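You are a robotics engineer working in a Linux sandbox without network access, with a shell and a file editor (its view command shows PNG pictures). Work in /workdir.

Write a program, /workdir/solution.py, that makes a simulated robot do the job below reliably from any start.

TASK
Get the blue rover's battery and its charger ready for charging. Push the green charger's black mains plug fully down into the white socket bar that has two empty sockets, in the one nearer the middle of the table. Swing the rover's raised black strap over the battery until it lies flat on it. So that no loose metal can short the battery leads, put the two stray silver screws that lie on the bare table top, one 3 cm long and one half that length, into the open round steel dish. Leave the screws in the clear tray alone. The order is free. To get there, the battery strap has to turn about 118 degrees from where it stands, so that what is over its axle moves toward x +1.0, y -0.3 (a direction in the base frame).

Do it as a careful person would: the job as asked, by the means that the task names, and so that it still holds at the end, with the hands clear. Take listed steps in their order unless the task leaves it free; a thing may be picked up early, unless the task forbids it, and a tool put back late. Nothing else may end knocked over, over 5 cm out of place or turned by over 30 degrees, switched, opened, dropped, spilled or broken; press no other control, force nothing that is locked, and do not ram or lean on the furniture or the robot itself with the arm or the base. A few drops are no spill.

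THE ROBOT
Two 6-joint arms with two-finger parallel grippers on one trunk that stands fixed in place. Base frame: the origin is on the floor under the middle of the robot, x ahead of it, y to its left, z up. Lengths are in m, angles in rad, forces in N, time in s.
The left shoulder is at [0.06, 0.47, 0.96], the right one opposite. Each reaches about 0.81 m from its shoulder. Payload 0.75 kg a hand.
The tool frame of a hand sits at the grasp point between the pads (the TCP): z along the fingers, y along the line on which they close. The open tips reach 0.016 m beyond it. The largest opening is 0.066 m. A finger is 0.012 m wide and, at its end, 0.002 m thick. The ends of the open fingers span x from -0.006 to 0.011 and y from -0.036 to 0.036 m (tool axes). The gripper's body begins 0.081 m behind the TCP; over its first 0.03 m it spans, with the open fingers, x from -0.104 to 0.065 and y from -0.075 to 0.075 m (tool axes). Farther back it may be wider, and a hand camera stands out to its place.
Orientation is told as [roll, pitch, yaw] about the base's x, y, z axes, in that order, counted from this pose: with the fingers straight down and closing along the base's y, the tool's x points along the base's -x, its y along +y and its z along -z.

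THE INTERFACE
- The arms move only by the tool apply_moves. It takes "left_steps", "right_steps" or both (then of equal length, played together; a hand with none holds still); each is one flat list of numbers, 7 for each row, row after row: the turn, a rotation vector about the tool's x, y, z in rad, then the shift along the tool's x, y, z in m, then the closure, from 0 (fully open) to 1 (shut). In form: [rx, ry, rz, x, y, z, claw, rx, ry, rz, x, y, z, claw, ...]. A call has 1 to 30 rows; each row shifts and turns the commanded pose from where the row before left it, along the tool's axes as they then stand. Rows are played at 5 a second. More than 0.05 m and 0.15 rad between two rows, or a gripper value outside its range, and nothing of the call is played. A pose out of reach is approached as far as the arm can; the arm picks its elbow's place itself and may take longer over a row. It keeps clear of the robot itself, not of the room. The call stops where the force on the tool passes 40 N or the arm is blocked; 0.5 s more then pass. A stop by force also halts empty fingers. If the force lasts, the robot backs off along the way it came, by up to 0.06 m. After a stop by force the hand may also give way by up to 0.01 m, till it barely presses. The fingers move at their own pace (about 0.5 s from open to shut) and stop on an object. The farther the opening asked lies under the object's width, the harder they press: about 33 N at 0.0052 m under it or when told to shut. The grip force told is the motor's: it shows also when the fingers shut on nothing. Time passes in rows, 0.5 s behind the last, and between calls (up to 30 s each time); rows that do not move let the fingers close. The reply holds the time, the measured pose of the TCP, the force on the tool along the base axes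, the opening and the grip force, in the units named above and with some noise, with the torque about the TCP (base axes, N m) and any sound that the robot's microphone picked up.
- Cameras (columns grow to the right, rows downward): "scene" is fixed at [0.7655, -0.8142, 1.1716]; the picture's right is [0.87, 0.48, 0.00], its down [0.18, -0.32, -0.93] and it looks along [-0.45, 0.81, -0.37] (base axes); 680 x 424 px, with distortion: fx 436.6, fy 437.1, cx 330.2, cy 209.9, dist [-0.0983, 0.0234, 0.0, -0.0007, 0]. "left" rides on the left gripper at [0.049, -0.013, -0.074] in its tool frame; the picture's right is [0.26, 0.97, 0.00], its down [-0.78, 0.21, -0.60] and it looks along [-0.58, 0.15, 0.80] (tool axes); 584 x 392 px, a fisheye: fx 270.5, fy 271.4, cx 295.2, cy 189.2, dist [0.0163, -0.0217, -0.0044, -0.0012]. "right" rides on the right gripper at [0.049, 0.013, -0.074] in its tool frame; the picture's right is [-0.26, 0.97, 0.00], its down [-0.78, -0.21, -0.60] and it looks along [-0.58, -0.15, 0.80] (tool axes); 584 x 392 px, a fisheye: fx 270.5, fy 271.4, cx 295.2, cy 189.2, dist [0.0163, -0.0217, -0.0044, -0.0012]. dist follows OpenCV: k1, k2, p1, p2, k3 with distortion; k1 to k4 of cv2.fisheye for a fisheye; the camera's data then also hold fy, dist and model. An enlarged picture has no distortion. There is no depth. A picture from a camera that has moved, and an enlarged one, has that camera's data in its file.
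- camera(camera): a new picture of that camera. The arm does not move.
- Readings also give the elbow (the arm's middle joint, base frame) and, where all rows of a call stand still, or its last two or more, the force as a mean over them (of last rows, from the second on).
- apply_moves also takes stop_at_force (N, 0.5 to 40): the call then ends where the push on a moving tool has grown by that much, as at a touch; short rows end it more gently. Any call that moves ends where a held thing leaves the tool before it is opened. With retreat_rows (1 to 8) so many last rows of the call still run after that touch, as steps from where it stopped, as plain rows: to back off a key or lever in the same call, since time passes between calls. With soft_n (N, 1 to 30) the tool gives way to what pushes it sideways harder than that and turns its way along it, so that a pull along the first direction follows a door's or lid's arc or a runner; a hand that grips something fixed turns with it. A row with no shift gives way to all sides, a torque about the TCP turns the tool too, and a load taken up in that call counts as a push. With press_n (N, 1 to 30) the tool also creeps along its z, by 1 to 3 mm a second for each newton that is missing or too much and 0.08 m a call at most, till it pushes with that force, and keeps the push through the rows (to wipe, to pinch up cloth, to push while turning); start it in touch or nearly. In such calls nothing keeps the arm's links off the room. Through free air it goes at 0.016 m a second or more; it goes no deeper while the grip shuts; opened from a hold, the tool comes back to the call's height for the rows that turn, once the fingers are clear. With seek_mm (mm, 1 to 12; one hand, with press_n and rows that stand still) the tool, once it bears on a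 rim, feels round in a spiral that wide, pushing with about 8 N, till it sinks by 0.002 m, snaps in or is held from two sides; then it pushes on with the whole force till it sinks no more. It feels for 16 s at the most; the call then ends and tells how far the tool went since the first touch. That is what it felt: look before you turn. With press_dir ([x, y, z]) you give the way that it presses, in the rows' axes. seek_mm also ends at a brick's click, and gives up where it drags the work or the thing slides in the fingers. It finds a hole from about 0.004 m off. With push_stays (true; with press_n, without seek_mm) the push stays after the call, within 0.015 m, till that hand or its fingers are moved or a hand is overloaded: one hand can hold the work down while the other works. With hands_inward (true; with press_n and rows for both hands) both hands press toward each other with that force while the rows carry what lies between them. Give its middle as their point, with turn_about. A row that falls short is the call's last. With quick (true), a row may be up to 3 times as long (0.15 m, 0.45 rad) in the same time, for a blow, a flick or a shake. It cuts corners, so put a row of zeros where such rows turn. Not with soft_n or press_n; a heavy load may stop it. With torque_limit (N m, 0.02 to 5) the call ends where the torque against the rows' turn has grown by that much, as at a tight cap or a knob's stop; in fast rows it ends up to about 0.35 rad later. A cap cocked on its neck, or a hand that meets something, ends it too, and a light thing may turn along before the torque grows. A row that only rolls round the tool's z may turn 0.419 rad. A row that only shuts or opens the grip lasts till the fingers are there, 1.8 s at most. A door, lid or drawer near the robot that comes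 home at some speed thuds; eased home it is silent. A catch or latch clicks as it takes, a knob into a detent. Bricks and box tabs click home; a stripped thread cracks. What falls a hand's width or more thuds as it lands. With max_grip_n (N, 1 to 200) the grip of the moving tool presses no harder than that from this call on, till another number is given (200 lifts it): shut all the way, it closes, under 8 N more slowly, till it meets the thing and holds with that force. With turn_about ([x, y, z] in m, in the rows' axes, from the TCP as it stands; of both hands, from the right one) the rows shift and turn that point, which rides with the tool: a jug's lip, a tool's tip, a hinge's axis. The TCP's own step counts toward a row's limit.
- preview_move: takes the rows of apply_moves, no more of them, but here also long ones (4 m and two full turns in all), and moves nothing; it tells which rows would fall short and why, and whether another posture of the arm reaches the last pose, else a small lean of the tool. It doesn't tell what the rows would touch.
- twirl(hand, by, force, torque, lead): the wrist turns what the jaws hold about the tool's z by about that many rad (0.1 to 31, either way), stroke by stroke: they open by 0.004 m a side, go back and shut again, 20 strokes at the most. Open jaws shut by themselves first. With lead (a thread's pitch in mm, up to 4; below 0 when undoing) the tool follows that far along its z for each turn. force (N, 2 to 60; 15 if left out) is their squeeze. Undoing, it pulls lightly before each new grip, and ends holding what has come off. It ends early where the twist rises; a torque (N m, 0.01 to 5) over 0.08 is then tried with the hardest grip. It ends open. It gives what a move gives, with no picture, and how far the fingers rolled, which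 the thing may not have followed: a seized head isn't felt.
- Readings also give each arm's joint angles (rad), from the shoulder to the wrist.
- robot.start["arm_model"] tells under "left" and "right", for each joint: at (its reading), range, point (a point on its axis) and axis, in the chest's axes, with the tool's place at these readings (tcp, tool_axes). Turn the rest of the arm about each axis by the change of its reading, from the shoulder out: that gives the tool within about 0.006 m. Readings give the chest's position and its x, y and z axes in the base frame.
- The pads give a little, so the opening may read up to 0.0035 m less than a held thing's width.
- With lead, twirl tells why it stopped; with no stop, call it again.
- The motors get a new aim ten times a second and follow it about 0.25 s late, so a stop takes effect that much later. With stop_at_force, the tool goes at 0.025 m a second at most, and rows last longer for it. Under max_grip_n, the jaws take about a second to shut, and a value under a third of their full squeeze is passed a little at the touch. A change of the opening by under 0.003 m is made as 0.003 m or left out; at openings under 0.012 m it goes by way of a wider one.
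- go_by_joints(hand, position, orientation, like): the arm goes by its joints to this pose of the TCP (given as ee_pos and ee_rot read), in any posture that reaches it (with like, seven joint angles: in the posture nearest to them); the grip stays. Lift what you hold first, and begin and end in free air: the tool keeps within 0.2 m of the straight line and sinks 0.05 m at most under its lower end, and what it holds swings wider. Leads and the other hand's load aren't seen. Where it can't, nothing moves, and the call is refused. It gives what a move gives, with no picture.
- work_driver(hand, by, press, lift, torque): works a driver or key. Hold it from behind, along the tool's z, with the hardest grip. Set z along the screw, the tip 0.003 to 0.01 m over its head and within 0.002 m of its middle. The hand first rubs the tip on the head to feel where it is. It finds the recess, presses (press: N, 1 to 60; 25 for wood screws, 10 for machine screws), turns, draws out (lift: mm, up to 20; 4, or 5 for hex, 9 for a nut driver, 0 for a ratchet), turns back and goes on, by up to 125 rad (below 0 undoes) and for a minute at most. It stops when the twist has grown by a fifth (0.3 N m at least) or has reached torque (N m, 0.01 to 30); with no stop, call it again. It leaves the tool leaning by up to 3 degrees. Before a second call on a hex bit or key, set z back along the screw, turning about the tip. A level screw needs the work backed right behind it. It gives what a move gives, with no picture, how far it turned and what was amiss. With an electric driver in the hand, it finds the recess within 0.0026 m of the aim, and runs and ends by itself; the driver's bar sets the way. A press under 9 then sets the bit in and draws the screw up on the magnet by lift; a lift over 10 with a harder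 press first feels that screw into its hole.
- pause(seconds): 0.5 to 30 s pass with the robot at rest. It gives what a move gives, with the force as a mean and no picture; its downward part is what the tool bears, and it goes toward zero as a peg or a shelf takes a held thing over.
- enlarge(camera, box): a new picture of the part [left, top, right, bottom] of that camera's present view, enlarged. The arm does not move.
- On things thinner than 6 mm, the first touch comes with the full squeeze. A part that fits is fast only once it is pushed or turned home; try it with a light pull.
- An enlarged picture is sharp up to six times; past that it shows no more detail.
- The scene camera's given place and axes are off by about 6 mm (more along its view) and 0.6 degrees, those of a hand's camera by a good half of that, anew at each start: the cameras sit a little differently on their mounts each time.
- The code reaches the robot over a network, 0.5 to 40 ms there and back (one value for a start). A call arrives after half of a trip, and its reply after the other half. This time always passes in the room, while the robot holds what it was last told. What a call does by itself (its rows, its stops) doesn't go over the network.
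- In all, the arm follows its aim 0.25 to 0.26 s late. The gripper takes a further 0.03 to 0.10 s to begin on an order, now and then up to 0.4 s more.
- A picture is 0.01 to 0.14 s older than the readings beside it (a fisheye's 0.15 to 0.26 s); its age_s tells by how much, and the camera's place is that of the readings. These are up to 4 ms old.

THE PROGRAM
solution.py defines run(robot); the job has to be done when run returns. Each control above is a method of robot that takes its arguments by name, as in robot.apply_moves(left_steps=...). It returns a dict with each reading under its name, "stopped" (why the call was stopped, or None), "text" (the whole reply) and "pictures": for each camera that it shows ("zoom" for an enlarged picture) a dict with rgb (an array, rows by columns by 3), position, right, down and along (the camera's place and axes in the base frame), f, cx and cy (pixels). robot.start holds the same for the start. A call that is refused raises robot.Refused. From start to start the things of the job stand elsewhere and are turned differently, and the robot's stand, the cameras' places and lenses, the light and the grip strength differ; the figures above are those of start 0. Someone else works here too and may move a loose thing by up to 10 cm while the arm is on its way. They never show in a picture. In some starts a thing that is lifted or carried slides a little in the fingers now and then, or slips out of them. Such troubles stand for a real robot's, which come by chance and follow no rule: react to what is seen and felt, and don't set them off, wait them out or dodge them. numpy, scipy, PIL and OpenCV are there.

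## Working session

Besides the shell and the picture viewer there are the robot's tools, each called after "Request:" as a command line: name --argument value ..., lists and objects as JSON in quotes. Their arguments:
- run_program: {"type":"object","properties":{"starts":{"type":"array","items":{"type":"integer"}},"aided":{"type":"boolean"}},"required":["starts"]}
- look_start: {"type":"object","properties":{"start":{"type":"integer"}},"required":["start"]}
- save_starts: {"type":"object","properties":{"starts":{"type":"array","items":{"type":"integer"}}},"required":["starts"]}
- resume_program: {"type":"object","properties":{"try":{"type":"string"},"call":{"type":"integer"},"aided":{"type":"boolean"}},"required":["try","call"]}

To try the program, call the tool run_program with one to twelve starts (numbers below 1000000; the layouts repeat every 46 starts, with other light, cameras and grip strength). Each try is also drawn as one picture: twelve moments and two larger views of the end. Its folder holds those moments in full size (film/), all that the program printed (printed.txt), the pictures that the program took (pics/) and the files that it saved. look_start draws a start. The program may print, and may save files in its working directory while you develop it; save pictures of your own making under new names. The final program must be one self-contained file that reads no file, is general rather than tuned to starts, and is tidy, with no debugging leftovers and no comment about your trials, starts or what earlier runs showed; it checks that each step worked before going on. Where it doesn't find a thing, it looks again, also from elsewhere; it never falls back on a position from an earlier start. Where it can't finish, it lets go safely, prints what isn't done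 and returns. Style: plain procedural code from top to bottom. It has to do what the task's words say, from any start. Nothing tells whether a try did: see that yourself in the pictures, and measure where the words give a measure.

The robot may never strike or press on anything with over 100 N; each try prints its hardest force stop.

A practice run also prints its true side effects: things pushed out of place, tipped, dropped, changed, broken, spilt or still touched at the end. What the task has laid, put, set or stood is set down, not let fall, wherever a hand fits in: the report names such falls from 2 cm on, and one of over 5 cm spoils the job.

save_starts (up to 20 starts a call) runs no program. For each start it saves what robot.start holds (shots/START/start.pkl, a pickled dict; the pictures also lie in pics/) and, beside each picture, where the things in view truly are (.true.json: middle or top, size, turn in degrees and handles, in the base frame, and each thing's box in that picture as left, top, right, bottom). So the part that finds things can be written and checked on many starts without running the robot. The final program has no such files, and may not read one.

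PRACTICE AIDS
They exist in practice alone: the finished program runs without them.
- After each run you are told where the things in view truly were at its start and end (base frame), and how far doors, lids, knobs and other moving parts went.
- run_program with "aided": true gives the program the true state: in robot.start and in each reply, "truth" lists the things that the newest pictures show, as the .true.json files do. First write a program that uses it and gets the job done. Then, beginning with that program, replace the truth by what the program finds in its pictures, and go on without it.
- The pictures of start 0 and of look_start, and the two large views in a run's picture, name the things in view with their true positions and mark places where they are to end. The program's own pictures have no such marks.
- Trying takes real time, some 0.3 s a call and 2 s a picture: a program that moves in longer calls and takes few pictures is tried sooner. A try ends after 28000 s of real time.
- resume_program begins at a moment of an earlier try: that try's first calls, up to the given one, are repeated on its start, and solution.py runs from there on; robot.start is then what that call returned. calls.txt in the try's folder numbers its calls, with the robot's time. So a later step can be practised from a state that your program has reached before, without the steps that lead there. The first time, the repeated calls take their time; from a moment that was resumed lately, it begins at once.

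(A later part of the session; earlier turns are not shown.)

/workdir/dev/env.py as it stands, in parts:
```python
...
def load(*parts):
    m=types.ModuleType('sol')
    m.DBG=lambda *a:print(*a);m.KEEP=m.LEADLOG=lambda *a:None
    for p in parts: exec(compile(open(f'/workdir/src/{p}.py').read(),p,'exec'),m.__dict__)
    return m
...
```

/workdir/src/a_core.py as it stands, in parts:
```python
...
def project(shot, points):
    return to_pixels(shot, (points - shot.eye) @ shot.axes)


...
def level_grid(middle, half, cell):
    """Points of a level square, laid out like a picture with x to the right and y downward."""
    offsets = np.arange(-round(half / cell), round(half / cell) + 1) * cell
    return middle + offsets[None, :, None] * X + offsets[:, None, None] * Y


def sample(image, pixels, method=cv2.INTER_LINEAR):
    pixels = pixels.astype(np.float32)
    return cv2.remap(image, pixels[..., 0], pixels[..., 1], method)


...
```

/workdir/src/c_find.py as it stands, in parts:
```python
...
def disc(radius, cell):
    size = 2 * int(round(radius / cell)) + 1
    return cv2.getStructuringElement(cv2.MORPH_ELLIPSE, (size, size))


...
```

```bash
cd /workdir && cat src/d_strap.py src/e_plug.py src/z_test.py dev/wrap.py dev/env.py
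```

```text
# ---------------------------------------------------------------- getting to know the bench

# Places to look at: x, y, height, the hand's twist and its sideways lean.
LEFT_TOUR = [(0.40, 0.10, 0.78, 0.3, 0.0), (0.55, 0.08, 0.78, -0.5, -0.2), (0.55, 0.20, 0.84, 1.0, 0.25),
             (0.55, 0.32, 0.84, 1.5, -0.2), (0.42, 0.34, 0.84, 0.5, 0.3), (0.45, 0.28, 0.88, -0.6, -0.3),
             (0.62, 0.28, 0.85, -1.1, 0.2), (0.58, 0.50, 0.84, 0.0, -0.25), (0.50, 0.27, 0.84, 0.3, 0.0)]
RIGHT_TOUR = [(0.42, -0.10, 0.74, 0.0, 0.25), (0.42, -0.26, 0.74, -1.0, -0.2), (0.42, -0.42, 0.74, 0.2, 0.3),
              (0.56, -0.42, 0.74, 1.2, -0.25), (0.70, -0.42, 0.74, 0.3, 0.2), (0.70, -0.26, 0.74, -0.7, 0.0),
              (0.56, -0.26, 0.74, -1.3, 0.3), (0.56, -0.10, 0.74, 0.0, -0.3), (0.70, -0.10, 0.74, 0.7, 0.2),
              (0.66, 0.04, 0.74, 0.0, 0.0), (0.52, 0.04, 0.74, 1.0, 0.2)]


def tour(arm, places, twist_sign=1):
    shots = []
    for *point, twist, sideways in places:
        goal = stance(arm, np.array(point), 0.29, twist * twist_sign, sideways * twist_sign)
        if goal is not None:
            swing(arm, *goal)
            shots.append(look(arm))
    return shots


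def calibrated_tour(arm, places):
    """Tours the bench until the arm is calibrated, and returns the pictures."""
    shots = []
    for twist_sign in (1, -1):
        shots += tour(arm, places, twist_sign)
        if calibrate(arm, shots, np.mean(places, axis=0)[:3] + UP * 0.01):
            return [place_camera(arm, shot) for shot in shots]
    raise Trouble(f"the {arm.name} hand's pictures do not fit together")


def close_looks(arm, point, radius, distance, angles=((0.0, 0.0), (0.5, 0.45), (-0.5, -0.45))):
    """Enlarged pictures of a place from several sides."""
    shots = []
    for twist, sideways in angles:
        goal = stance(arm, point, distance, twist, sideways)
        if goal is not None:
            swing(arm, *goal)
            shots.append(zoom(arm, point, radius))
    return shots


def park(arm):
    """Lifts the hand and takes it aside, clear of the bench's things and of the other arm."""
    tip, rot = forward(arm, arm.aim)
    if tip[2] < 0.9 - 0.06 * arm.side:
        glide(arm, tip - rot[:, 2] * 0.02 + UP * 0.07)
    swing(arm, np.array([0.33, -0.45 * arm.side, 1.03]), FINGERS_DOWN)


# ---------------------------------------------------------------- the strap

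def upright_enough(arm, points, yaw):
    """The most upright hand at this yaw that reaches all these points."""
    for lean in np.arange(0.25, 0.9, 0.05):
        rot = leaning(arm, points[0], yaw, lean)
        if all(reachable(arm, point, rot) for point in points):
            return rot
    raise Trouble("out of reach")


def push_strap(arm, hinge, across, depth):
    """Comes down behind the strap, sweeps it over with the fingertips and presses it flat."""
    behind = hinge - across * 0.052 + UP * 0.033
    arc = [hinge + 0.033 * (across * np.cos(angle) + UP * np.sin(angle)) for angle in np.radians([90, 65, 40, 20])]
    pressed = hinge + across * 0.033 - UP * depth
    rot = upright_enough(arm, [behind, behind + UP * 0.06, pressed, pressed + UP * 0.07], heading_of(across))
    centred = -rot @ PAD_MIDDLE
    swing(arm, behind + centred + UP * 0.06, rot)
    set_fingers(arm, 0.006)
    settle(arm, 0.002)
    glide(arm, behind + centred, step=0.015)
    for point in arc:
        glide(arm, point + centred, step=0.008, free=False)
        DBG('arc', ((pose(arm)[0] - centred - hinge) @ np.array([across, np.cross(UP, across), UP]).T * 1000).round(1), arm.reply['left_wrist_force'], arm.reply['stopped'])
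    glide(arm, pressed + centred, step=0.004, free=False, rest=3)
    DBG('press', ((pose(arm)[0] - centred - hinge) @ np.array([across, np.cross(UP, across), UP]).T * 1000).round(1), arm.reply['left_wrist_force'], arm.reply['stopped'], arm.reply['text'][-200:])
    height = pose(arm)[0][2] - hinge[2]
    glide(arm, pressed + centred + UP * 0.07, step=0.015)
    set_fingers(arm, FULL_OPENING)
    return height


def fold_strap(arm):
    shots = calibrated_tour(arm, LEFT_TOUR)
    battery = find_battery(shots, np.mean(LEFT_TOUR, axis=0))
    if battery is None:
        raise Trouble("the battery was not found")
    level_arm(arm, shots, lifted_into_focus(shots, battery[0] + battery[1] * LABEL_WHITE / 2, 0.018), BATTERY_TOP)
    seam, lengthwise = find_battery(shots, battery[0]) or battery
    across = np.cross(lengthwise, UP)
    hinge = seam + lengthwise * HINGE_ALONG + across * HINGE_ACROSS
    DBG('hinge', hinge, heading_of(lengthwise))
    push_strap(arm, hinge, across, 0.008)
    for tw, sw in ((0, 0), (0.6, 0.4)):
        swing(arm, *stance(arm, seam, 0.22, tw, sw))
        KEEP('strap', zoom(arm, seam, 0.06), seam, lengthwise)


# ---------------------------------------------------------------- the plug

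def locate_socket(arm, shots):
    """The middle of the socket that is nearer the table's middle, and the direction of its row of holes."""
    seen = np.array([centre for shot in shots for centre, _ in find_sockets(shot, np.array([0.45, -0.3]), 0.28, 0.0008)])
    agreed = [centre for centre in seen if np.sum(np.linalg.norm(seen - centre, axis=1) < 0.015) >= 2]
    guess = max(agreed, key=lambda centre: centre[1])
    close = close_looks(arm, guess, 0.04, 0.19)

    def measured():
        found = [(shot.eye, *pair) for shot in close for pair in find_sockets(shot, guess, 0.035, 0.0002)]
        eyes, centres, rows = np.swapaxes(found, 0, 1)
        P = meeting_point(eyes, centres)
        DBG('socket', len(found), P, np.array([np.linalg.norm(np.cross(unit(c - e), P - e)) * 1000 for c, e in zip(centres, eyes)]), np.degrees([wrapped(heading_of(r) - np.pi / 2, np.pi) for r in rows]))
        return P, unit(np.sum(rows * np.sign(rows @ rows[0])[:, None], axis=0))

    level_arm(arm, shots + close, measured()[0], SOCKET_FACE)
    return measured()


def seated_pose(socket, row):
    """The plug's centre and axes when it is fully home, with its x along the row of holes."""
    return socket + UP * 0.012, turn(UP * heading_of(row))


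def hand_for(hold, centre, rot):
    """The hand's pose that brings the held plug to this pose."""
    hand = rot @ hold.rot.T
    return centre - hand @ hold.centre, hand


def plan_plug(arm, plug, socket, row):
    """The best way to take the plug: the hand's pose, the plug's place in the hand, and its pose in the socket."""
    plans = []
    for flip, way, pitch, roll in product((0, np.pi), (1, -1), np.arange(-6, 7) * 0.1, np.arange(-3, 4) * 0.08):
        in_hand = (turn(X * pitch) @ turn(UP * flip) @ FINGERS_DOWN @ turn(UP * np.pi / 2)).T
        hold = SimpleNamespace(centre=PAD_MIDDLE - UP * 0.004, rot=in_hand)
        seat = seated_pose(socket, row * way)
        grasp, plugged = hand_for(hold, plug.centre, plug.rot @ turn(Y * roll)), hand_for(hold, *seat)
        leans = np.arccos(np.clip([-grasp[1][2, 2], -plugged[1][2, 2]], -1, 1))
        cost = leans @ [1, 1.5] + 3 * abs(roll) + np.linalg.norm(turn_vector(plug.rot.T @ seat[1]))
        if leans.max() < 0.7:
            plans.append((cost, grasp, plugged, hold, seat))
    best = None
    for cost, grasp, plugged, hold, seat in sorted(plans, key=lambda plan: plan[0]):
        if best is not None and cost > best[0]:
            break
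        if all(reachable(arm, tip + UP * rise, rot) for tip, rot in (grasp, plugged) for rise in (-0.005, 0.06)):
            twists = np.array([inverse(arm, *hand)[5] for hand in (grasp, plugged)])
            cost += 0.1 * np.abs(twists).sum() + 5 * (np.ptp(twists) > np.pi)
            if best is None or cost < best[0]:
                best = cost, grasp, hold, seat
    if best is None:
        raise Trouble("the plug lies where it cannot be taken")
    return best[1:]


def refit_plug(shot, centre, rot, spread):
    rays = outline_rays(shot, centre)
    plug = fit_plug(shot.eye[None], rays, centre, rot, np.array(spread))
    KEEP('refit', shot, centre, plug)
    DBG('refit', len(rays), (plug.centre - centre) @ rot * 1000, np.degrees(turn_vector(rot.T @ plug.rot)), np.mean(np.abs(plug.gaps) < 0.0006))
    return plug


def plug_in_hand(arm, hold):
    """Measures how the plug sits between the fingers."""
    tip, rot = pose(arm)
    shot = zoom(arm, tip + rot @ hold.centre, 0.042)
    tip, rot = shot.hand
    plug = refit_plug(shot, tip + rot @ hold.centre, rot @ hold.rot, [0.0005, 0.004, 0.004, 0.1, 0.01, 0.01])
    return SimpleNamespace(centre=rot.T @ (plug.centre - tip), rot=rot.T @ plug.rot)


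def STATE(arm, tag):
    tip, rot = pose(arm)
    DBG(tag, 'tip', tip * 1000, 'err', (tip - forward(arm, arm.aim)[0]) * 1000, 'F', arm.reply[arm.name + '_wrist_force'], 'w', opening(arm), arm.reply['stopped'])


def SCENE(arm, point):
    if 'truth' not in arm.robot.start: return
    p = arm.robot.start['pictures']['scene']
    l = (point - p['position']) @ picture_axes(p)
    u, v = l[:2] / l[2] * p['f'] + [p['cx'], p['cy']]
    v = min(v, 380)
    arm.robot.enlarge(camera='scene', box=[int(u - 60), int(v - 40), int(u + 60), int(v + 40)])
    t = TRUTH['battery charger plug']
    DBG('   true plug', t['centre'], t['yaw'], t['tilt'])


def plug_test(arm):
    shots = calibrated_tour(arm, RIGHT_TOUR)
    socket, row = locate_socket(arm, shots)
    KEEP('tour', shots, arm, socket, row)
    guess = plug_candidates(shots, np.array([0.55, -0.22]), 0.2)[0][0]
    close = close_looks(arm, guess, 0.055, 0.22)
    plug = find_plug(close, guess)
    KEEP('plug', close, guess, plug)
    DBG('plug', guess, plug.centre, np.degrees(Rotation.from_matrix(plug.rot).as_euler('ZYX')), np.mean(np.abs(plug.gaps) < 0.001))
    (tip, rot), hold, seat = plan_plug(arm, plug, socket, row)
    DBG('grasp q', inverse(arm, tip, rot), inverse(arm, *hand_for(hold, *seat)), 'seat yaw', np.degrees(heading_of(seat[1][:, 0])))
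    swing(arm, tip - rot[:, 2] * 0.05, rot)
    settle(arm)
    STATE(arm, 'hover')
    again = refit_plug(zoom(arm, plug.centre, 0.05), plug.centre, plug.rot, [0.002] * 3 + [0.02] * 3)
    tip = tip + again.centre - plug.centre
    set_fingers(arm, 0.05)
    glide(arm, tip, step=0.01)
    settle(arm)
    STATE(arm, 'at plug')
    SCENE(arm, tip)
    set_fingers(arm, 0.0)
    STATE(arm, 'shut')
    glide(arm, tip + UP * 0.055, step=0.01)
    STATE(arm, 'lifted')
    hold = plug_in_hand(arm, hold)
    SCENE(arm, tip)
    tip, rot = hand_for(hold, *seat)
    glide(arm, tip + UP * 0.035, rot, step=0.015)
    settle(arm)
    STATE(arm, 'above')
    hold = plug_in_hand(arm, hold)
    tip, rot = hand_for(hold, *seat)
    glide(arm, tip + UP * 0.022, rot, step=0.004)
    settle(arm, 0.0006)
    STATE(arm, 'close above')
    SCENE(arm, tip)
    for h in (0.016, 0.01, 0.0, -0.01, -0.02):
        glide(arm, tip + UP * h, step=0.002, free=False)
        STATE(arm, 'h %.3f rest %.1f' % (h, (pose(arm)[0] - tip)[2] * 1000))
    SCENE(arm, tip)
    plug_in_hand(arm, hold)
    glide(arm, pose(arm)[0], free=False)
    set_fingers(arm, 0.046)
    glide(arm, tip + UP * 0.06, step=0.01)
    SCENE(arm, tip)
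    KEEP('arm', arm)


def run(robot):
    left, right = new_arm(robot, "left"), new_arm(robot, "right")
    wake(left); wake(right)
    park(left)
    plug_test(right)


_inner_run = run
_KEPT = []
def DBG(*a):
    print(*[np.round(v, 4) if isinstance(v, (np.ndarray, float)) else v for v in a])
def KEEP(tag, *a):
    import copy
    def strip(v):
        if isinstance(v, SimpleNamespace) and hasattr(v, 'robot'):
            return SimpleNamespace(**{k: copy.deepcopy(x) for k, x in vars(v).items() if k not in ('robot', 'reply')})
        return v
    _KEPT.append((tag, len(CALLS), *map(strip, a)))
_LEAD = []
def LEADLOG(arm, driven, free):
    _LEAD.append((arm.name, len(CALLS), arm.aim.copy(), arm.heading.copy(), driven.copy(), lead(arm, arm.aim), joints(arm), arm.offset.copy(), free))
def run(robot):
    import pickle
    np.set_printoptions(suppress=True, linewidth=200)
    log = []
    class Tap:
        start = robot.start
        Refused = robot.Refused
        truth = {t['name']: t for t in robot.start.get('truth', [])}
        def __getattr__(self, name):
            def call(**k):
                r = getattr(robot, name)(**k)
                for t in r.get('truth', []) or []: Tap.truth[t['name']] = t
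                log.append((name, k, {a: b for a, b in r.items() if a != 'pictures'}))
                return r
            return call
    global CALLS, TRUTH
    CALLS = log
    TRUTH = Tap.truth
    try:
        _inner_run(Tap())
    finally:
        pickle.dump((robot.start, log, Tap.truth, _KEPT, _LEAD), open('calls.pkl', 'wb'))
import sys,pickle,time,glob,os,types
sys.path.insert(0,'/workdir/dev')
import numpy as np
np.set_printoptions(linewidth=200,suppress=True,precision=2)
def load(*parts):
    m=types.ModuleType('sol')
    m.DBG=lambda *a:print(*a);m.KEEP=m.LEADLOG=lambda *a:None
    for p in parts: exec(compile(open(f'/workdir/src/{p}.py').read(),p,'exec'),m.__dict__)
    return m
def fake(m,start,name):
    return m.new_arm(types.SimpleNamespace(start=start),name)
def gauge(m,T,sock):
    """maps true points into the arm's frame, by a yaw about the shoulder"""
    sh=T['right'].shoulder;t=np.array(T['truth']['socket']['centre'])
    R=m.turn(m.UP*(m.heading_of(sock-sh)-m.heading_of(t-sh)))
    return lambda p:sh+R@(np.array(p)-sh)
```

```bash
cd /workdir && ls runs/010_start0 runs/010_start0/pics runs/010_start1/pics | head -120; cat runs/010_start0/printed.txt | cut -c1-220; cat runs/010_start1/printed.txt | cut -c1-220
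```

```text
runs/010_start0:
calls.pkl
calls.txt
film
film.png
pics
printed.txt
solution.py

runs/010_start0/pics:
000_left.json
000_left.png
000_right.json
000_right.png
000_scene.json
000_scene.png
007_right.json
007_right.png
011_right.json
011_right.png
015_right.json
015_right.png
018_right.json
018_right.png
022_right.json
022_right.png
026_right.json
026_right.png
029_right.json
029_right.png
033_right.json
033_right.png
037_right.json
037_right.png
040_right.json
040_right.png
044_right.json
044_right.png
048_zoom.json
048_zoom.png
051_zoom.json
051_zoom.png
055_zoom.json
055_zoom.png
059_zoom.json
059_zoom.png
062_zoom.json
062_zoom.png
066_zoom.json
066_zoom.png
076_zoom.json
076_zoom.png
085_zoom.json
085_zoom.png
090_zoom.json
090_zoom.png
091_zoom.json
091_zoom.png
094_zoom.json
094_zoom.png
105_zoom.json
105_zoom.png
112_zoom.json
112_zoom.png
114_zoom.json
114_zoom.png
119_zoom.json
119_zoom.png

runs/010_start1/pics:
000_left.json
000_left.png
000_right.json
000_right.png
000_scene.json
000_scene.png
007_right.json
007_right.png
011_right.json
011_right.png
015_right.json
015_right.png
018_right.json
018_right.png
022_right.json
022_right.png
026_right.json
026_right.png
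029_right.json
029_right.png
033_right.json
033_right.png
037_right.json
037_right.png
040_right.json
040_right.png
044_right.json
044_right.png
048_zoom.json
048_zoom.png
051_zoom.json
051_zoom.png
055_zoom.json
055_zoom.png
059_zoom.json
059_zoom.png
062_zoom.json
062_zoom.png
066_zoom.json
066_zoom.png
073_zoom.json
073_zoom.png
083_zoom.json
083_zoom.png
088_zoom.json
088_zoom.png
089_zoom.json
089_zoom.png
097_zoom.json
097_zoom.png
socket 3 [ 0.4059 -0.3149  0.7776] [0.1055 0.038  0.0767] [-0.6128 -0.5127 -0.665 ]
level right -0.0021
socket 3 [ 0.4068 -0.3145  0.7792] [0.1408 0.0364 0.1118] [-0.6438 -0.5127 -0.749 ]
turned [(69, np.float64(1.0)), (130, np.float64(0.11)), (69, np.float64(0.03)), (130, np.float64(0.28))]
plug [ 0.518 -0.236  0.772] [ 0.5215 -0.2338  0.7707] [-20.6217   0.3627  -0.6692] 0.7067
grasp q [ 0.4778  0.8098  1.2517 -0.0035  1.0929 -0.7315] [0.4191 0.3919 1.9617 0.     0.788  0.4302] seat yaw -90.6352
hover tip [ 522.6574 -232.2357  816.2097] err [-0.1549 -1.1473 -0.4133] F [-16.1, -9.7, 1.5] w 0.066 None
refit 150 [-0.0712  0.6087 -0.5597] [0.0362 0.0128 0.0148] 0.6667
at plug tip [ 522.2783 -231.8447  766.073 ] err [-0.1742 -0.9111  0.0118] F [21.1, 11.5, -5.9] w 0.05 None
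   true plug [0.516, -0.228, 0.761] -20.0 2
shut tip [ 522.2828 -231.8152  766.4682] err [-0.1697 -0.8816  0.407 ] F [11.7, 7.0, -1.3] w 0.0352 None
lifted tip [ 520.5543 -232.6923  817.491 ] err [-1.8982 -1.7587 -3.5702] F [-1.1, -0.2, -10.3] w 0.0352 None
refit 150 [ 0.0352  1.004  -0.2454] [-1.0168 -0.0931  0.1303] 0.4933
   true plug [0.515, -0.228, 0.814] -20.0 2
above tip [ 493.5149 -252.2739  823.5732] err [0. 0. 0.] F [2.1, 1.0, 0.8] w 0.0 stopped in row 8 (right hand): the held thing left the tool; the commanded pose is now the measured one
refit 150 [0.1521 6.7341 7.2696] [-2.8423 -0.0109 -0.04  ] 0.1733
close above tip [ 402.2565 -314.2444  801.7503] err [ 0.0435  0.0194 -0.1771] F [1.7, 2.3, 6.6] w 0.0 None
   true plug [0.517, -0.227, 0.761] -16.0 2
h 0.016 rest 15.6 tip [ 401.899  -315.0656  795.5362] err [-0.314  -0.8017 -0.3911] F [1.6, 1.6, 6.0] w 0.0 None
h 0.010 rest 9.4 tip [ 400.9241 -316.8253  789.3311] err [-1.2889 -2.5615 -0.5963] F [1.2, -0.4, 6.4] w 0.0 None
h 0.000 rest 0.4 tip [ 400.5754 -316.5224  780.3112] err [-1.6376 -2.2585  0.3838] F [3.2, 0.9, 6.9] w 0.0 None
h -0.010 rest -1.0 tip [ 401.0908 -316.5882  778.9156] err [-1.1222 -2.3244  8.9883] F [-5.5, -2.8, 33.2] w 0.0 None
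h -0.020 rest -0.8 tip [ 400.7929 -316.5865  779.117 ] err [0. 0. 0.] F [-0.4, 0.0, 3.4] w 0.0 stopped in row 4 (right hand): the force on the tool passed its limit at 50 N (the readings are from after the stop); the com
   true plug [0.517, -0.227, 0.761] -16.0 2
refit 150 [0.5047 5.2161 8.1992] [-2.1563  0.0313 -0.142 ] 0.1
   true plug [0.517, -0.227, 0.761] -16.0 2
socket 3 [ 0.3988 -0.3121  0.7842] [0.0969 0.0599 0.0548] [-0.5281 -0.3455 -0.4884]
level right 0.0045
socket 3 [ 0.3967 -0.313   0.7809] [0.1091 0.0625 0.0925] [-0.4725 -0.3608 -0.2676]
turned [(73, np.float64(0.17)), (118, np.float64(0.0)), (73, np.float64(0.94)), (117, np.float64(0.0))]
plug [ 0.546 -0.244  0.772] [ 0.5463 -0.2466  0.7727] [-173.3644    2.7882   -2.2041] 0.7311
grasp q [0.4178 0.804  1.2565 0.0261 1.0233 1.8589] [0.4341 0.3673 1.9967 0.     0.7775 0.4405] seat yaw -90.367
hover tip [ 544.715  -250.944   819.4226] err [0.1166 0.1476 0.9202] F [20.9, 10.4, -3.8] w 0.0661 None
refit 150 [ 0.5232  1.0204 -1.2409] [ 0.1016 -0.4912  0.0509] 0.6867
at plug tip [ 545.8954 -248.9348  767.0306] err [-0.5499  0.9845 -0.2647] F [-2.6, -1.5, -9.0] w 0.0501 None
   true plug [0.551, -0.242, 0.761] -173.0 2
shut tip [ 546.6383 -248.6249  768.3146] err [0.193  1.2944 1.0193] F [7.2, 2.4, -1.5] w 0.0353 None
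lifted tip [ 545.7532 -248.9819  820.3788] err [-0.6922  0.9374 -1.9165] F [2.2, 0.9, -10.3] w 0.0353 None
refit 150 [ 0.1729  1.2413 -0.5414] [-0.0965 -0.156   0.1226] 0.52
   true plug [0.551, -0.242, 0.816] -174.0 2
above tip [ 397.7488 -312.7405  824.9952] err [-0.2301  0.0585  0.59  ] F [13.5, 9.0, -8.7] w 0.0353 None
refit 150 [-0.2304  0.0852  0.1743] [ 2.4123 -0.0815 -0.2464] 0.48
close above tip [ 398.0058 -313.3701  811.0379] err [ 0.2671 -0.3521 -0.1464] F [5.0, 2.5, 4.3] w 0.0353 None
   true plug [0.402, -0.31, 0.806] -91.0 2
h 0.016 rest 16.2 tip [ 396.9438 -312.8301  805.3531] err [-0.7949  0.1879  0.1688] F [5.4, 3.4, 3.8] w 0.0353 None
h 0.010 rest 12.0 tip [ 398.3161 -312.2911  801.1834] err [0.5774 0.7269 1.9991] F [10.0, 4.2, 7.7] w 0.0353 None
h 0.000 rest 4.5 tip [ 398.5062 -312.3175  793.6695] err [0.7675 0.7004 4.4852] F [7.0, 2.8, 11.3] w 0.0353 None
h -0.010 rest 1.7 tip [ 398.5765 -312.7259  790.917 ] err [ 0.8378  0.2921 11.7327] F [-1.5, -0.8, 26.6] w 0.0353 None
h -0.020 rest -2.6 tip [ 398.5994 -312.781   786.598 ] err [0. 0. 0.] F [-2.3, -1.9, 2.4] w 0.035 stopped in row 7 (right hand): the force on the tool passed its limit at 40 N (the readings are from after the stop); the 
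   true plug [0.402, -0.31, 0.782] -90.0 0
refit 150 [  0.281  -11.5556  -1.122 ] [-3.2381 -0.0043  0.1062] 0.2067
   true plug [0.402, -0.31, 0.782] -90.0 0
```

View /workdir/start0/pics/000_scene.png

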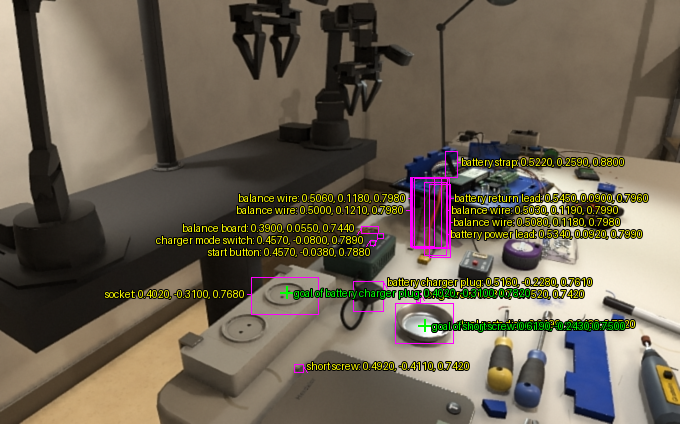

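```bash
cd /workdir && cat dev/mont.py dev/t10.py dev/t12.py; ls runs/010_start1/pics/*.png | tail -12; cat runs/010_start1/calls.txt | tail -60 | cut -c1-160; python3 dev/mont.py dev/a.png 4 0.6 $(ls runs/010_start1/pics/*zoom.png | tail -12)
```

```text
import sys
from PIL import Image, ImageDraw
def mont(out,files,cols=2,scale=1.0):
    ims=[Image.open(f).convert('RGB') for f in files]
    if scale!=1: ims=[i.resize((int(i.width*scale),int(i.height*scale)),Image.LANCZOS) for i in ims]
    w=max(i.width for i in ims);h=max(i.height for i in ims)
    rows=(len(ims)+cols-1)//cols
    m=Image.new('RGB',(w*cols,h*rows))
    d=ImageDraw.Draw(m)
    for k,i in enumerate(ims):
        m.paste(i,(w*(k%cols),h*(k//cols)))
        d.text((w*(k%cols)+2,h*(k//cols)+2),'/'.join(files[k].split('/')[-3::2]),fill=(0,255,0))
    m.save(out)
if __name__=='__main__':
    mont(sys.argv[1],sys.argv[4:],int(sys.argv[2]),float(sys.argv[3]))
from env import *
import cv2
m=load('a_core','b_calib','c_find')
def draw(s,plug,rays=None):
    im=s.rgb.copy();im=(255*(im/255.)**0.6).astype(np.uint8)
    px=np.stack(np.meshgrid(np.arange(0,584,2),np.arange(0,584,2)),-1).reshape(-1,2);r=m.local_rays(s,px)@s.axes.T
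    g=m.plug_gaps(plug.centre,plug.rot,s.eye[None],r).reshape(292,292)
    c=cv2.findContours(np.uint8(g<0),0,1)[0];cv2.drawContours(im,[k*2 for k in c],-1,(0,255,0),1)
    if rays is not None:
        for p in m.project(s,s.eye+rays): cv2.circle(im,tuple(p.round().astype(int).tolist()),2,(255,0,0),-1)
    return im
if __name__=='__main__':
  rows=[]
  for d in sys.argv[1:]:
    st,log,tr,K,_=pickle.load(open(d+'/calls.pkl','rb'))
    for k in K:
        if k[0]=='plug':
            close,guess=k[2:4];plug=m.find_plug(close,guess)
            print(plug.centre*1000,np.degrees(m.Rotation.from_matrix(plug.rot).as_euler('ZYX')),np.mean(np.abs(plug.gaps)<0.001),tr['battery charger plug']['tilt'])
            rows.append(np.hstack([draw(s,plug,m.outline_rays(s,guess))[70:-70,70:-70] for s in close]))
  cv2.imwrite('/workdir/dev/a.png',np.vstack(rows)[...,::-1])
from env import *
import cv2
m=load('a_core','b_calib','c_find')
rows=[]
for d in sys.argv[1:]:
    st,log,tr,K,_=pickle.load(open(d+'/calls.pkl','rb'));row=[]
    for k in K:
        if k[0]=='screw':
            for s in k[3]: row.append(m.sample(s.rgb,m.project(s,m.level_grid(k[4],0.022,0.00017))))
    rows.append(np.hstack((row+[row[0]*0]*6)[:6]))
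cv2.imwrite('/workdir/dev/b.png',np.vstack(rows)[...,::-1])
runs/010_start1/pics/059_zoom.png
runs/010_start1/pics/062_zoom.png
runs/010_start1/pics/066_zoom.png
runs/010_start1/pics/073_zoom.png
runs/010_start1/pics/083_zoom.png
runs/010_start1/pics/088_zoom.png
runs/010_start1/pics/089_zoom.png
runs/010_start1/pics/097_zoom.png
runs/010_start1/pics/105_zoom.png
runs/010_start1/pics/112_zoom.png
runs/010_start1/pics/115_zoom.png
runs/010_start1/pics/119_zoom.png
40 67.9 s apply_moves
41 68.9 s pause
42 68.9 s enlarge
43 74.0 s apply_moves
44 75.0 s pause
45 75.0 s enlarge
46 78.6 s apply_moves
47 79.6 s pause
48 79.6 s enlarge
49 81.9 s apply_moves
50 82.9 s pause
51 82.9 s enlarge
52 87.0 s apply_moves
53 88.1 s pause
54 88.1 s enlarge
55 93.6 s apply_moves
56 94.5 s apply_moves
57 95.5 s apply_moves
58 96.4 s apply_moves
59 97.4 s pause
60 97.4 s enlarge
61 99.0 s apply_moves
62 101.0 s apply_moves
63 101.9 s apply_moves
64 102.8 s apply_moves
65 103.7 s apply_moves
66 104.6 s apply_moves
67 105.5 s apply_moves
68 105.5 s enlarge
69 107.3 s apply_moves
70 109.2 s apply_moves
71 110.2 s pause
72 110.2 s enlarge
73 110.4 s enlarge
74 116.9 s apply_moves
75 117.8 s apply_moves
76 118.8 s apply_moves
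77 119.7 s apply_moves
78 120.6 s apply_moves
79 121.6 s pause
80 121.6 s enlarge
81 123.3 s apply_moves
82 124.2 s apply_moves
83 125.1 s apply_moves
84 126.0 s apply_moves
85 127.0 s apply_moves
86 127.9 s apply_moves
87 127.9 s enlarge
88 129.2 s apply_moves
89 130.5 s apply_moves
90 132.4 s apply_moves
91 134.4 s apply_moves
92 136.6 s apply_moves
93 136.6 s enlarge
94 137.6 s pause
95 137.6 s enlarge
96 138.5 s apply_moves
97 140.0 s apply_moves
98 142.2 s apply_moves
99 142.2 s enlarge
```

View /workdir/dev/a.png

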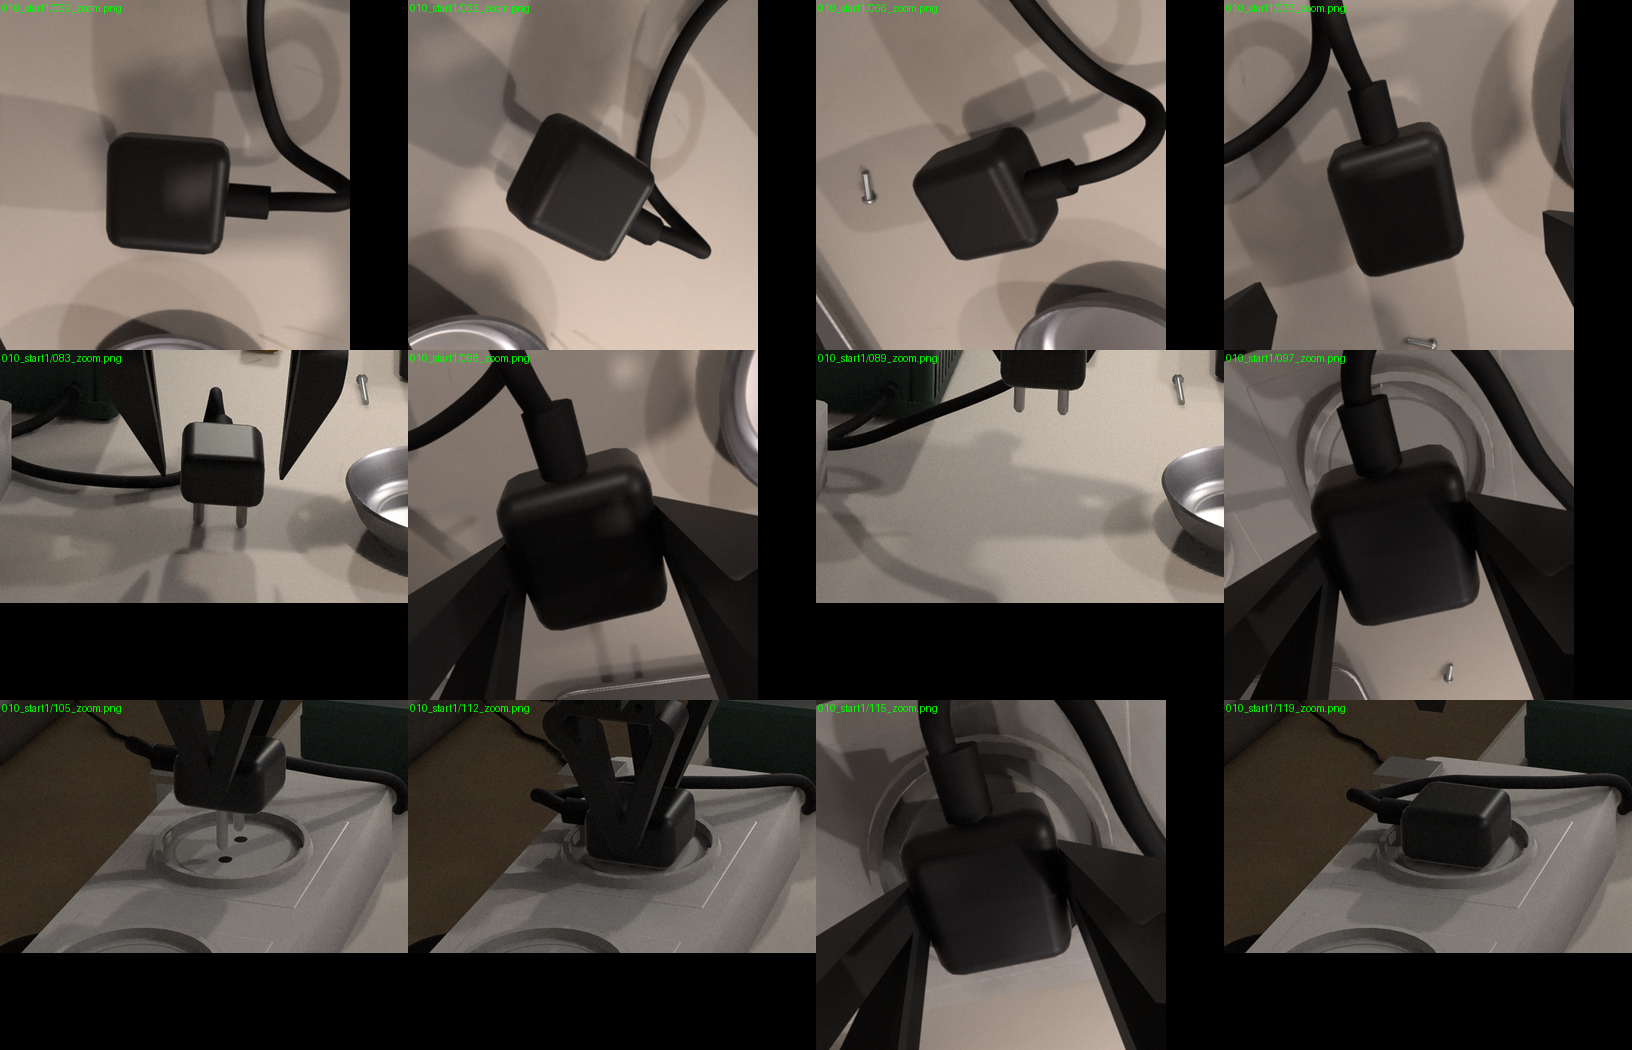

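```bash
cd /workdir/dev && cat t11.py && python3 t12.py ../runs/009_start0 ../runs/009_start1 ../runs/009_start13 ../runs/009_start28 && python3 - <<'E'
from env import *
T=pickle.load(open('/workdir/runs/007_start0/cal.pkl','rb'))
print(T.keys(),len(T['R']),len(T['Z']),T['Z'][0].rgb.shape,T['Z'][0].focal)
for k,v in T['truth'].items(): print(k,v.get('centre'),v.get('size'),v.get('yaw'))
E
```

```text
from env import *
import cv2
from t10 import m,draw
from scipy.optimize import least_squares
D=[]
for d in sys.argv[1:]:
    st,log,tr,K,_=pickle.load(open(d+'/calls.pkl','rb'))
    for k in K:
        if k[0]=='plug': D.append((k[2],k[3],m.find_plug(k[2],k[3])))
def gaps(centre,rot,eyes,rays,p):
    starts, ways = (eyes - centre) @ rot, rays @ rot
    en = m.unit(np.cross(ways[:, None], np.eye(3)) + 1e-12);first = m.unit(np.cross(ways, [0.3, 0.5, 0.7]))[:, None]
    a = np.linspace(0, np.pi, 60, endpoint=False)[:, None]
    n = np.hstack([en, first * np.cos(a) + np.cross(ways[:, None], first) * np.sin(a)]);n=np.hstack([n,-n])
    top=np.abs(n[...,:2])@(p[:2]-p[3])+n[...,2]*(p[2]-p[3])+p[3]
    bot=np.abs(n[...,:2])@(p[:2]-p[4]-p[5])-n[...,2]*(p[2]-p[4])+p[4]
    return np.max(np.einsum("nkj,nj->nk", n, starts)-np.maximum(top,bot),axis=1)
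def res(x,sc):
    return np.concatenate([m.tamed(gaps(P.centre+y[:3]/1000,P.rot@m.turn(y[3:]/30),P.eyes[::2],P.rays[::2],x[:6]/1000)/sc) for (c,g,P),y in zip(D,x[6:].reshape(-1,6))])
x=np.r_[18,20,12,5.5,5.5,0,np.zeros(6*len(D))]
for sc in(0.002,0.001,0.0004):
    r=least_squares(res,x,args=(sc,),max_nfev=12);x=r.x;print(x[:6],r.cost,np.mean(np.abs(r.fun)<0.8))
for (c,g,P),y in zip(D,x[6:].reshape(-1,6)): print((P.centre*1000+y[:3]),np.degrees(m.Rotation.from_matrix(P.rot@m.turn(y[3:]/30)).as_euler('ZYX')))
dict_keys(['L', 'R', 'Z', 'E', 'truth', 'start', 'right', 'left']) 11 11 (584, 584, 3) [630.5 630.5]
battery charger plug [0.516, -0.228, 0.761] [0.036, 0.04, 0.043] -20.0
socket [0.402, -0.31, 0.768] [0.084, 0.084, 0.022] 90.0
battery strap [0.522, 0.259, 0.88] None None
long screw [0.581, -0.152, 0.742] [0.03, 0.006, 0.006] -73.0
steel parts dish [0.619, -0.243, 0.752] [0.09, 0.088, 0.023] 154.0
short screw [0.492, -0.411, 0.742] [0.014, 0.006, 0.006] 83.0
balance wire [0.508, 0.118, 0.798] None None
balance board [0.39, 0.055, 0.744] [0.03, 0.04, 0.008] 90.0
start button [0.457, -0.038, 0.788] None None
balance board lead [0.394, 0.011, 0.746] None None
battery power lead [0.534, 0.092, 0.799] None None
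battery return lead [0.545, 0.09, 0.796] None None
charger mode switch [0.457, -0.08, 0.789] None None
drive wheel [0.443, 0.258, 0.778] None None
charge current dial [0.458, -0.121, 0.793] None None
slotted wall panel [0.457, 0.334, 0.849] [0.262, 0.013, 0.073] 75.0
rover battery [0.566, 0.268, 0.839] [0.164, 0.046, 0.028] 75.0
rover chassis [0.609, 0.397, 0.805] [0.525, 0.344, 0.131] 75.0
controller module [0.644, 0.338, 0.849] [0.053, 0.021, 0.005] 75.0
timber stand [0.573, 0.282, 0.776] [0.174, 0.19, 0.072] 75.0
motor nut [0.466, 0.236, 0.827] [0.01, 0.009, 0.003] 75.0
battery charger [0.435, -0.085, 0.762] [0.135, 0.105, 0.045] 90.0
caster nut [0.571, 0.39, 0.827] [0.009, 0.01, 0.003] 75.0
light switch [0.588, 0.361, 0.837] None None
reverse switch [0.591, 0.36, 0.837] None None
battery charger cord [0.499, -0.24, 0.754] None None
yellow battery plug [0.55, -0.021, 0.747] [0.012, 0.023, 0.027] -90.0
white balance plug [0.506, 0.023, 0.743] [0.005, 0.012, 0.009] 40.0
kitchen scale [0.62, -0.455, 0.749] [0.17, 0.22, 0.018] 90.0
kitchen scale tare button [0.706, -0.4, 0.759] None None
organiser lid [0.575, 0.623, 0.818] None None
plastic offcut [0.75, -0.365, 0.746] [0.028, 0.018, 0.013] -163.0
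cross screwdriver [0.74, -0.23, 0.755] [0.204, 0.034, 0.031] 95.0
pliers [0.818, -0.452, 0.748] [0.173, 0.04, 0.016] 100.0
nut driver [0.79, -0.23, 0.755] [0.229, 0.034, 0.03] 87.0
sponge [0.925, -0.465, 0.756] None None
wire offcut [0.712, -0.359, 0.741] [0.027, 0.007, 0.002] -32.0
main switch [0.655, -0.04, 0.774] None None
switch box [0.655, -0.02, 0.755] [0.075, 0.055, 0.03] 90.0
```

View /workdir/dev/b.png

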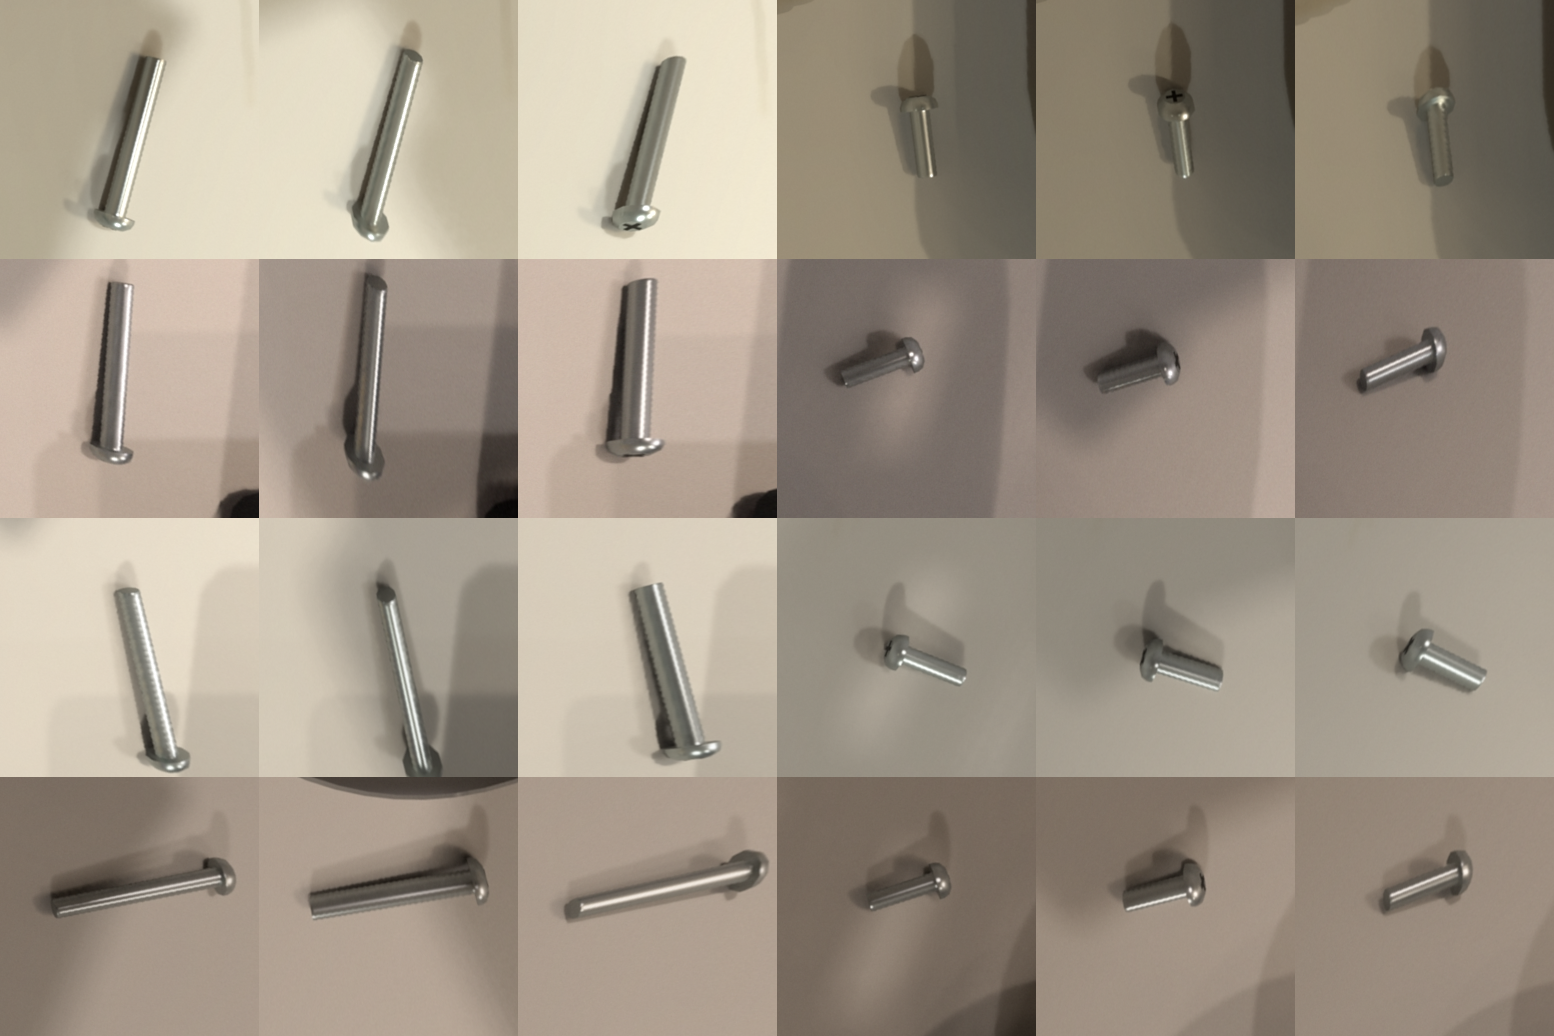

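```bash
cd /workdir/dev && cat > t13.py <<'E'
from env import *
import cv2
m=load('a_core','b_calib','c_find')
def maps(rgb,cell):
    f=np.log(cv2.GaussianBlur(rgb.astype(np.float32),(0,0),max(0.6,0.00015/cell))+8)
    g=f.mean(2)
    k=m.disc(0.0045,cell)
    thin=cv2.morphologyEx(g,cv2.MORPH_CLOSE,k)-cv2.morphologyEx(g,cv2.MORPH_OPEN,k)
    k=m.disc(0.001,cell)
    rng=cv2.dilate(g,k)-cv2.erode(g,k)
    ground=np.log(cv2.medianBlur(rgb,2*int(0.007/cell)+1)+np.float32(8))
    d=f-ground
    blue=cv2.GaussianBlur(d[...,2]-d[...,0],(0,0),0.0004/cell)
    v=lambda a:np.repeat(np.clip(a*255,0,255).astype(np.uint8)[...,None],3,2)
    return [rgb,v(thin),v(rng),v(0.5+blue*3)]
rows=[]
for d in sys.argv[1:]:
    st,log,tr,K,_=pickle.load(open(d+'/calls.pkl','rb'))
    row=[]
    for k in K:
        if k[0]=='screw':
            for s in k[3][::2]: row.append(np.vstack(maps(m.sample(s.rgb,m.project(s,m.level_grid(k[4],0.022,0.00025))),0.00025)))
    rows.append(np.hstack(row))
cv2.imwrite('/workdir/dev/b.png',np.vstack([np.hstack(rows[:2]),np.hstack(rows[2:])])[...,::-1])
E
python3 t13.py ../runs/009_start0 ../runs/009_start1 ../runs/009_start13 ../runs/009_start28
```

```text
(no output)
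```

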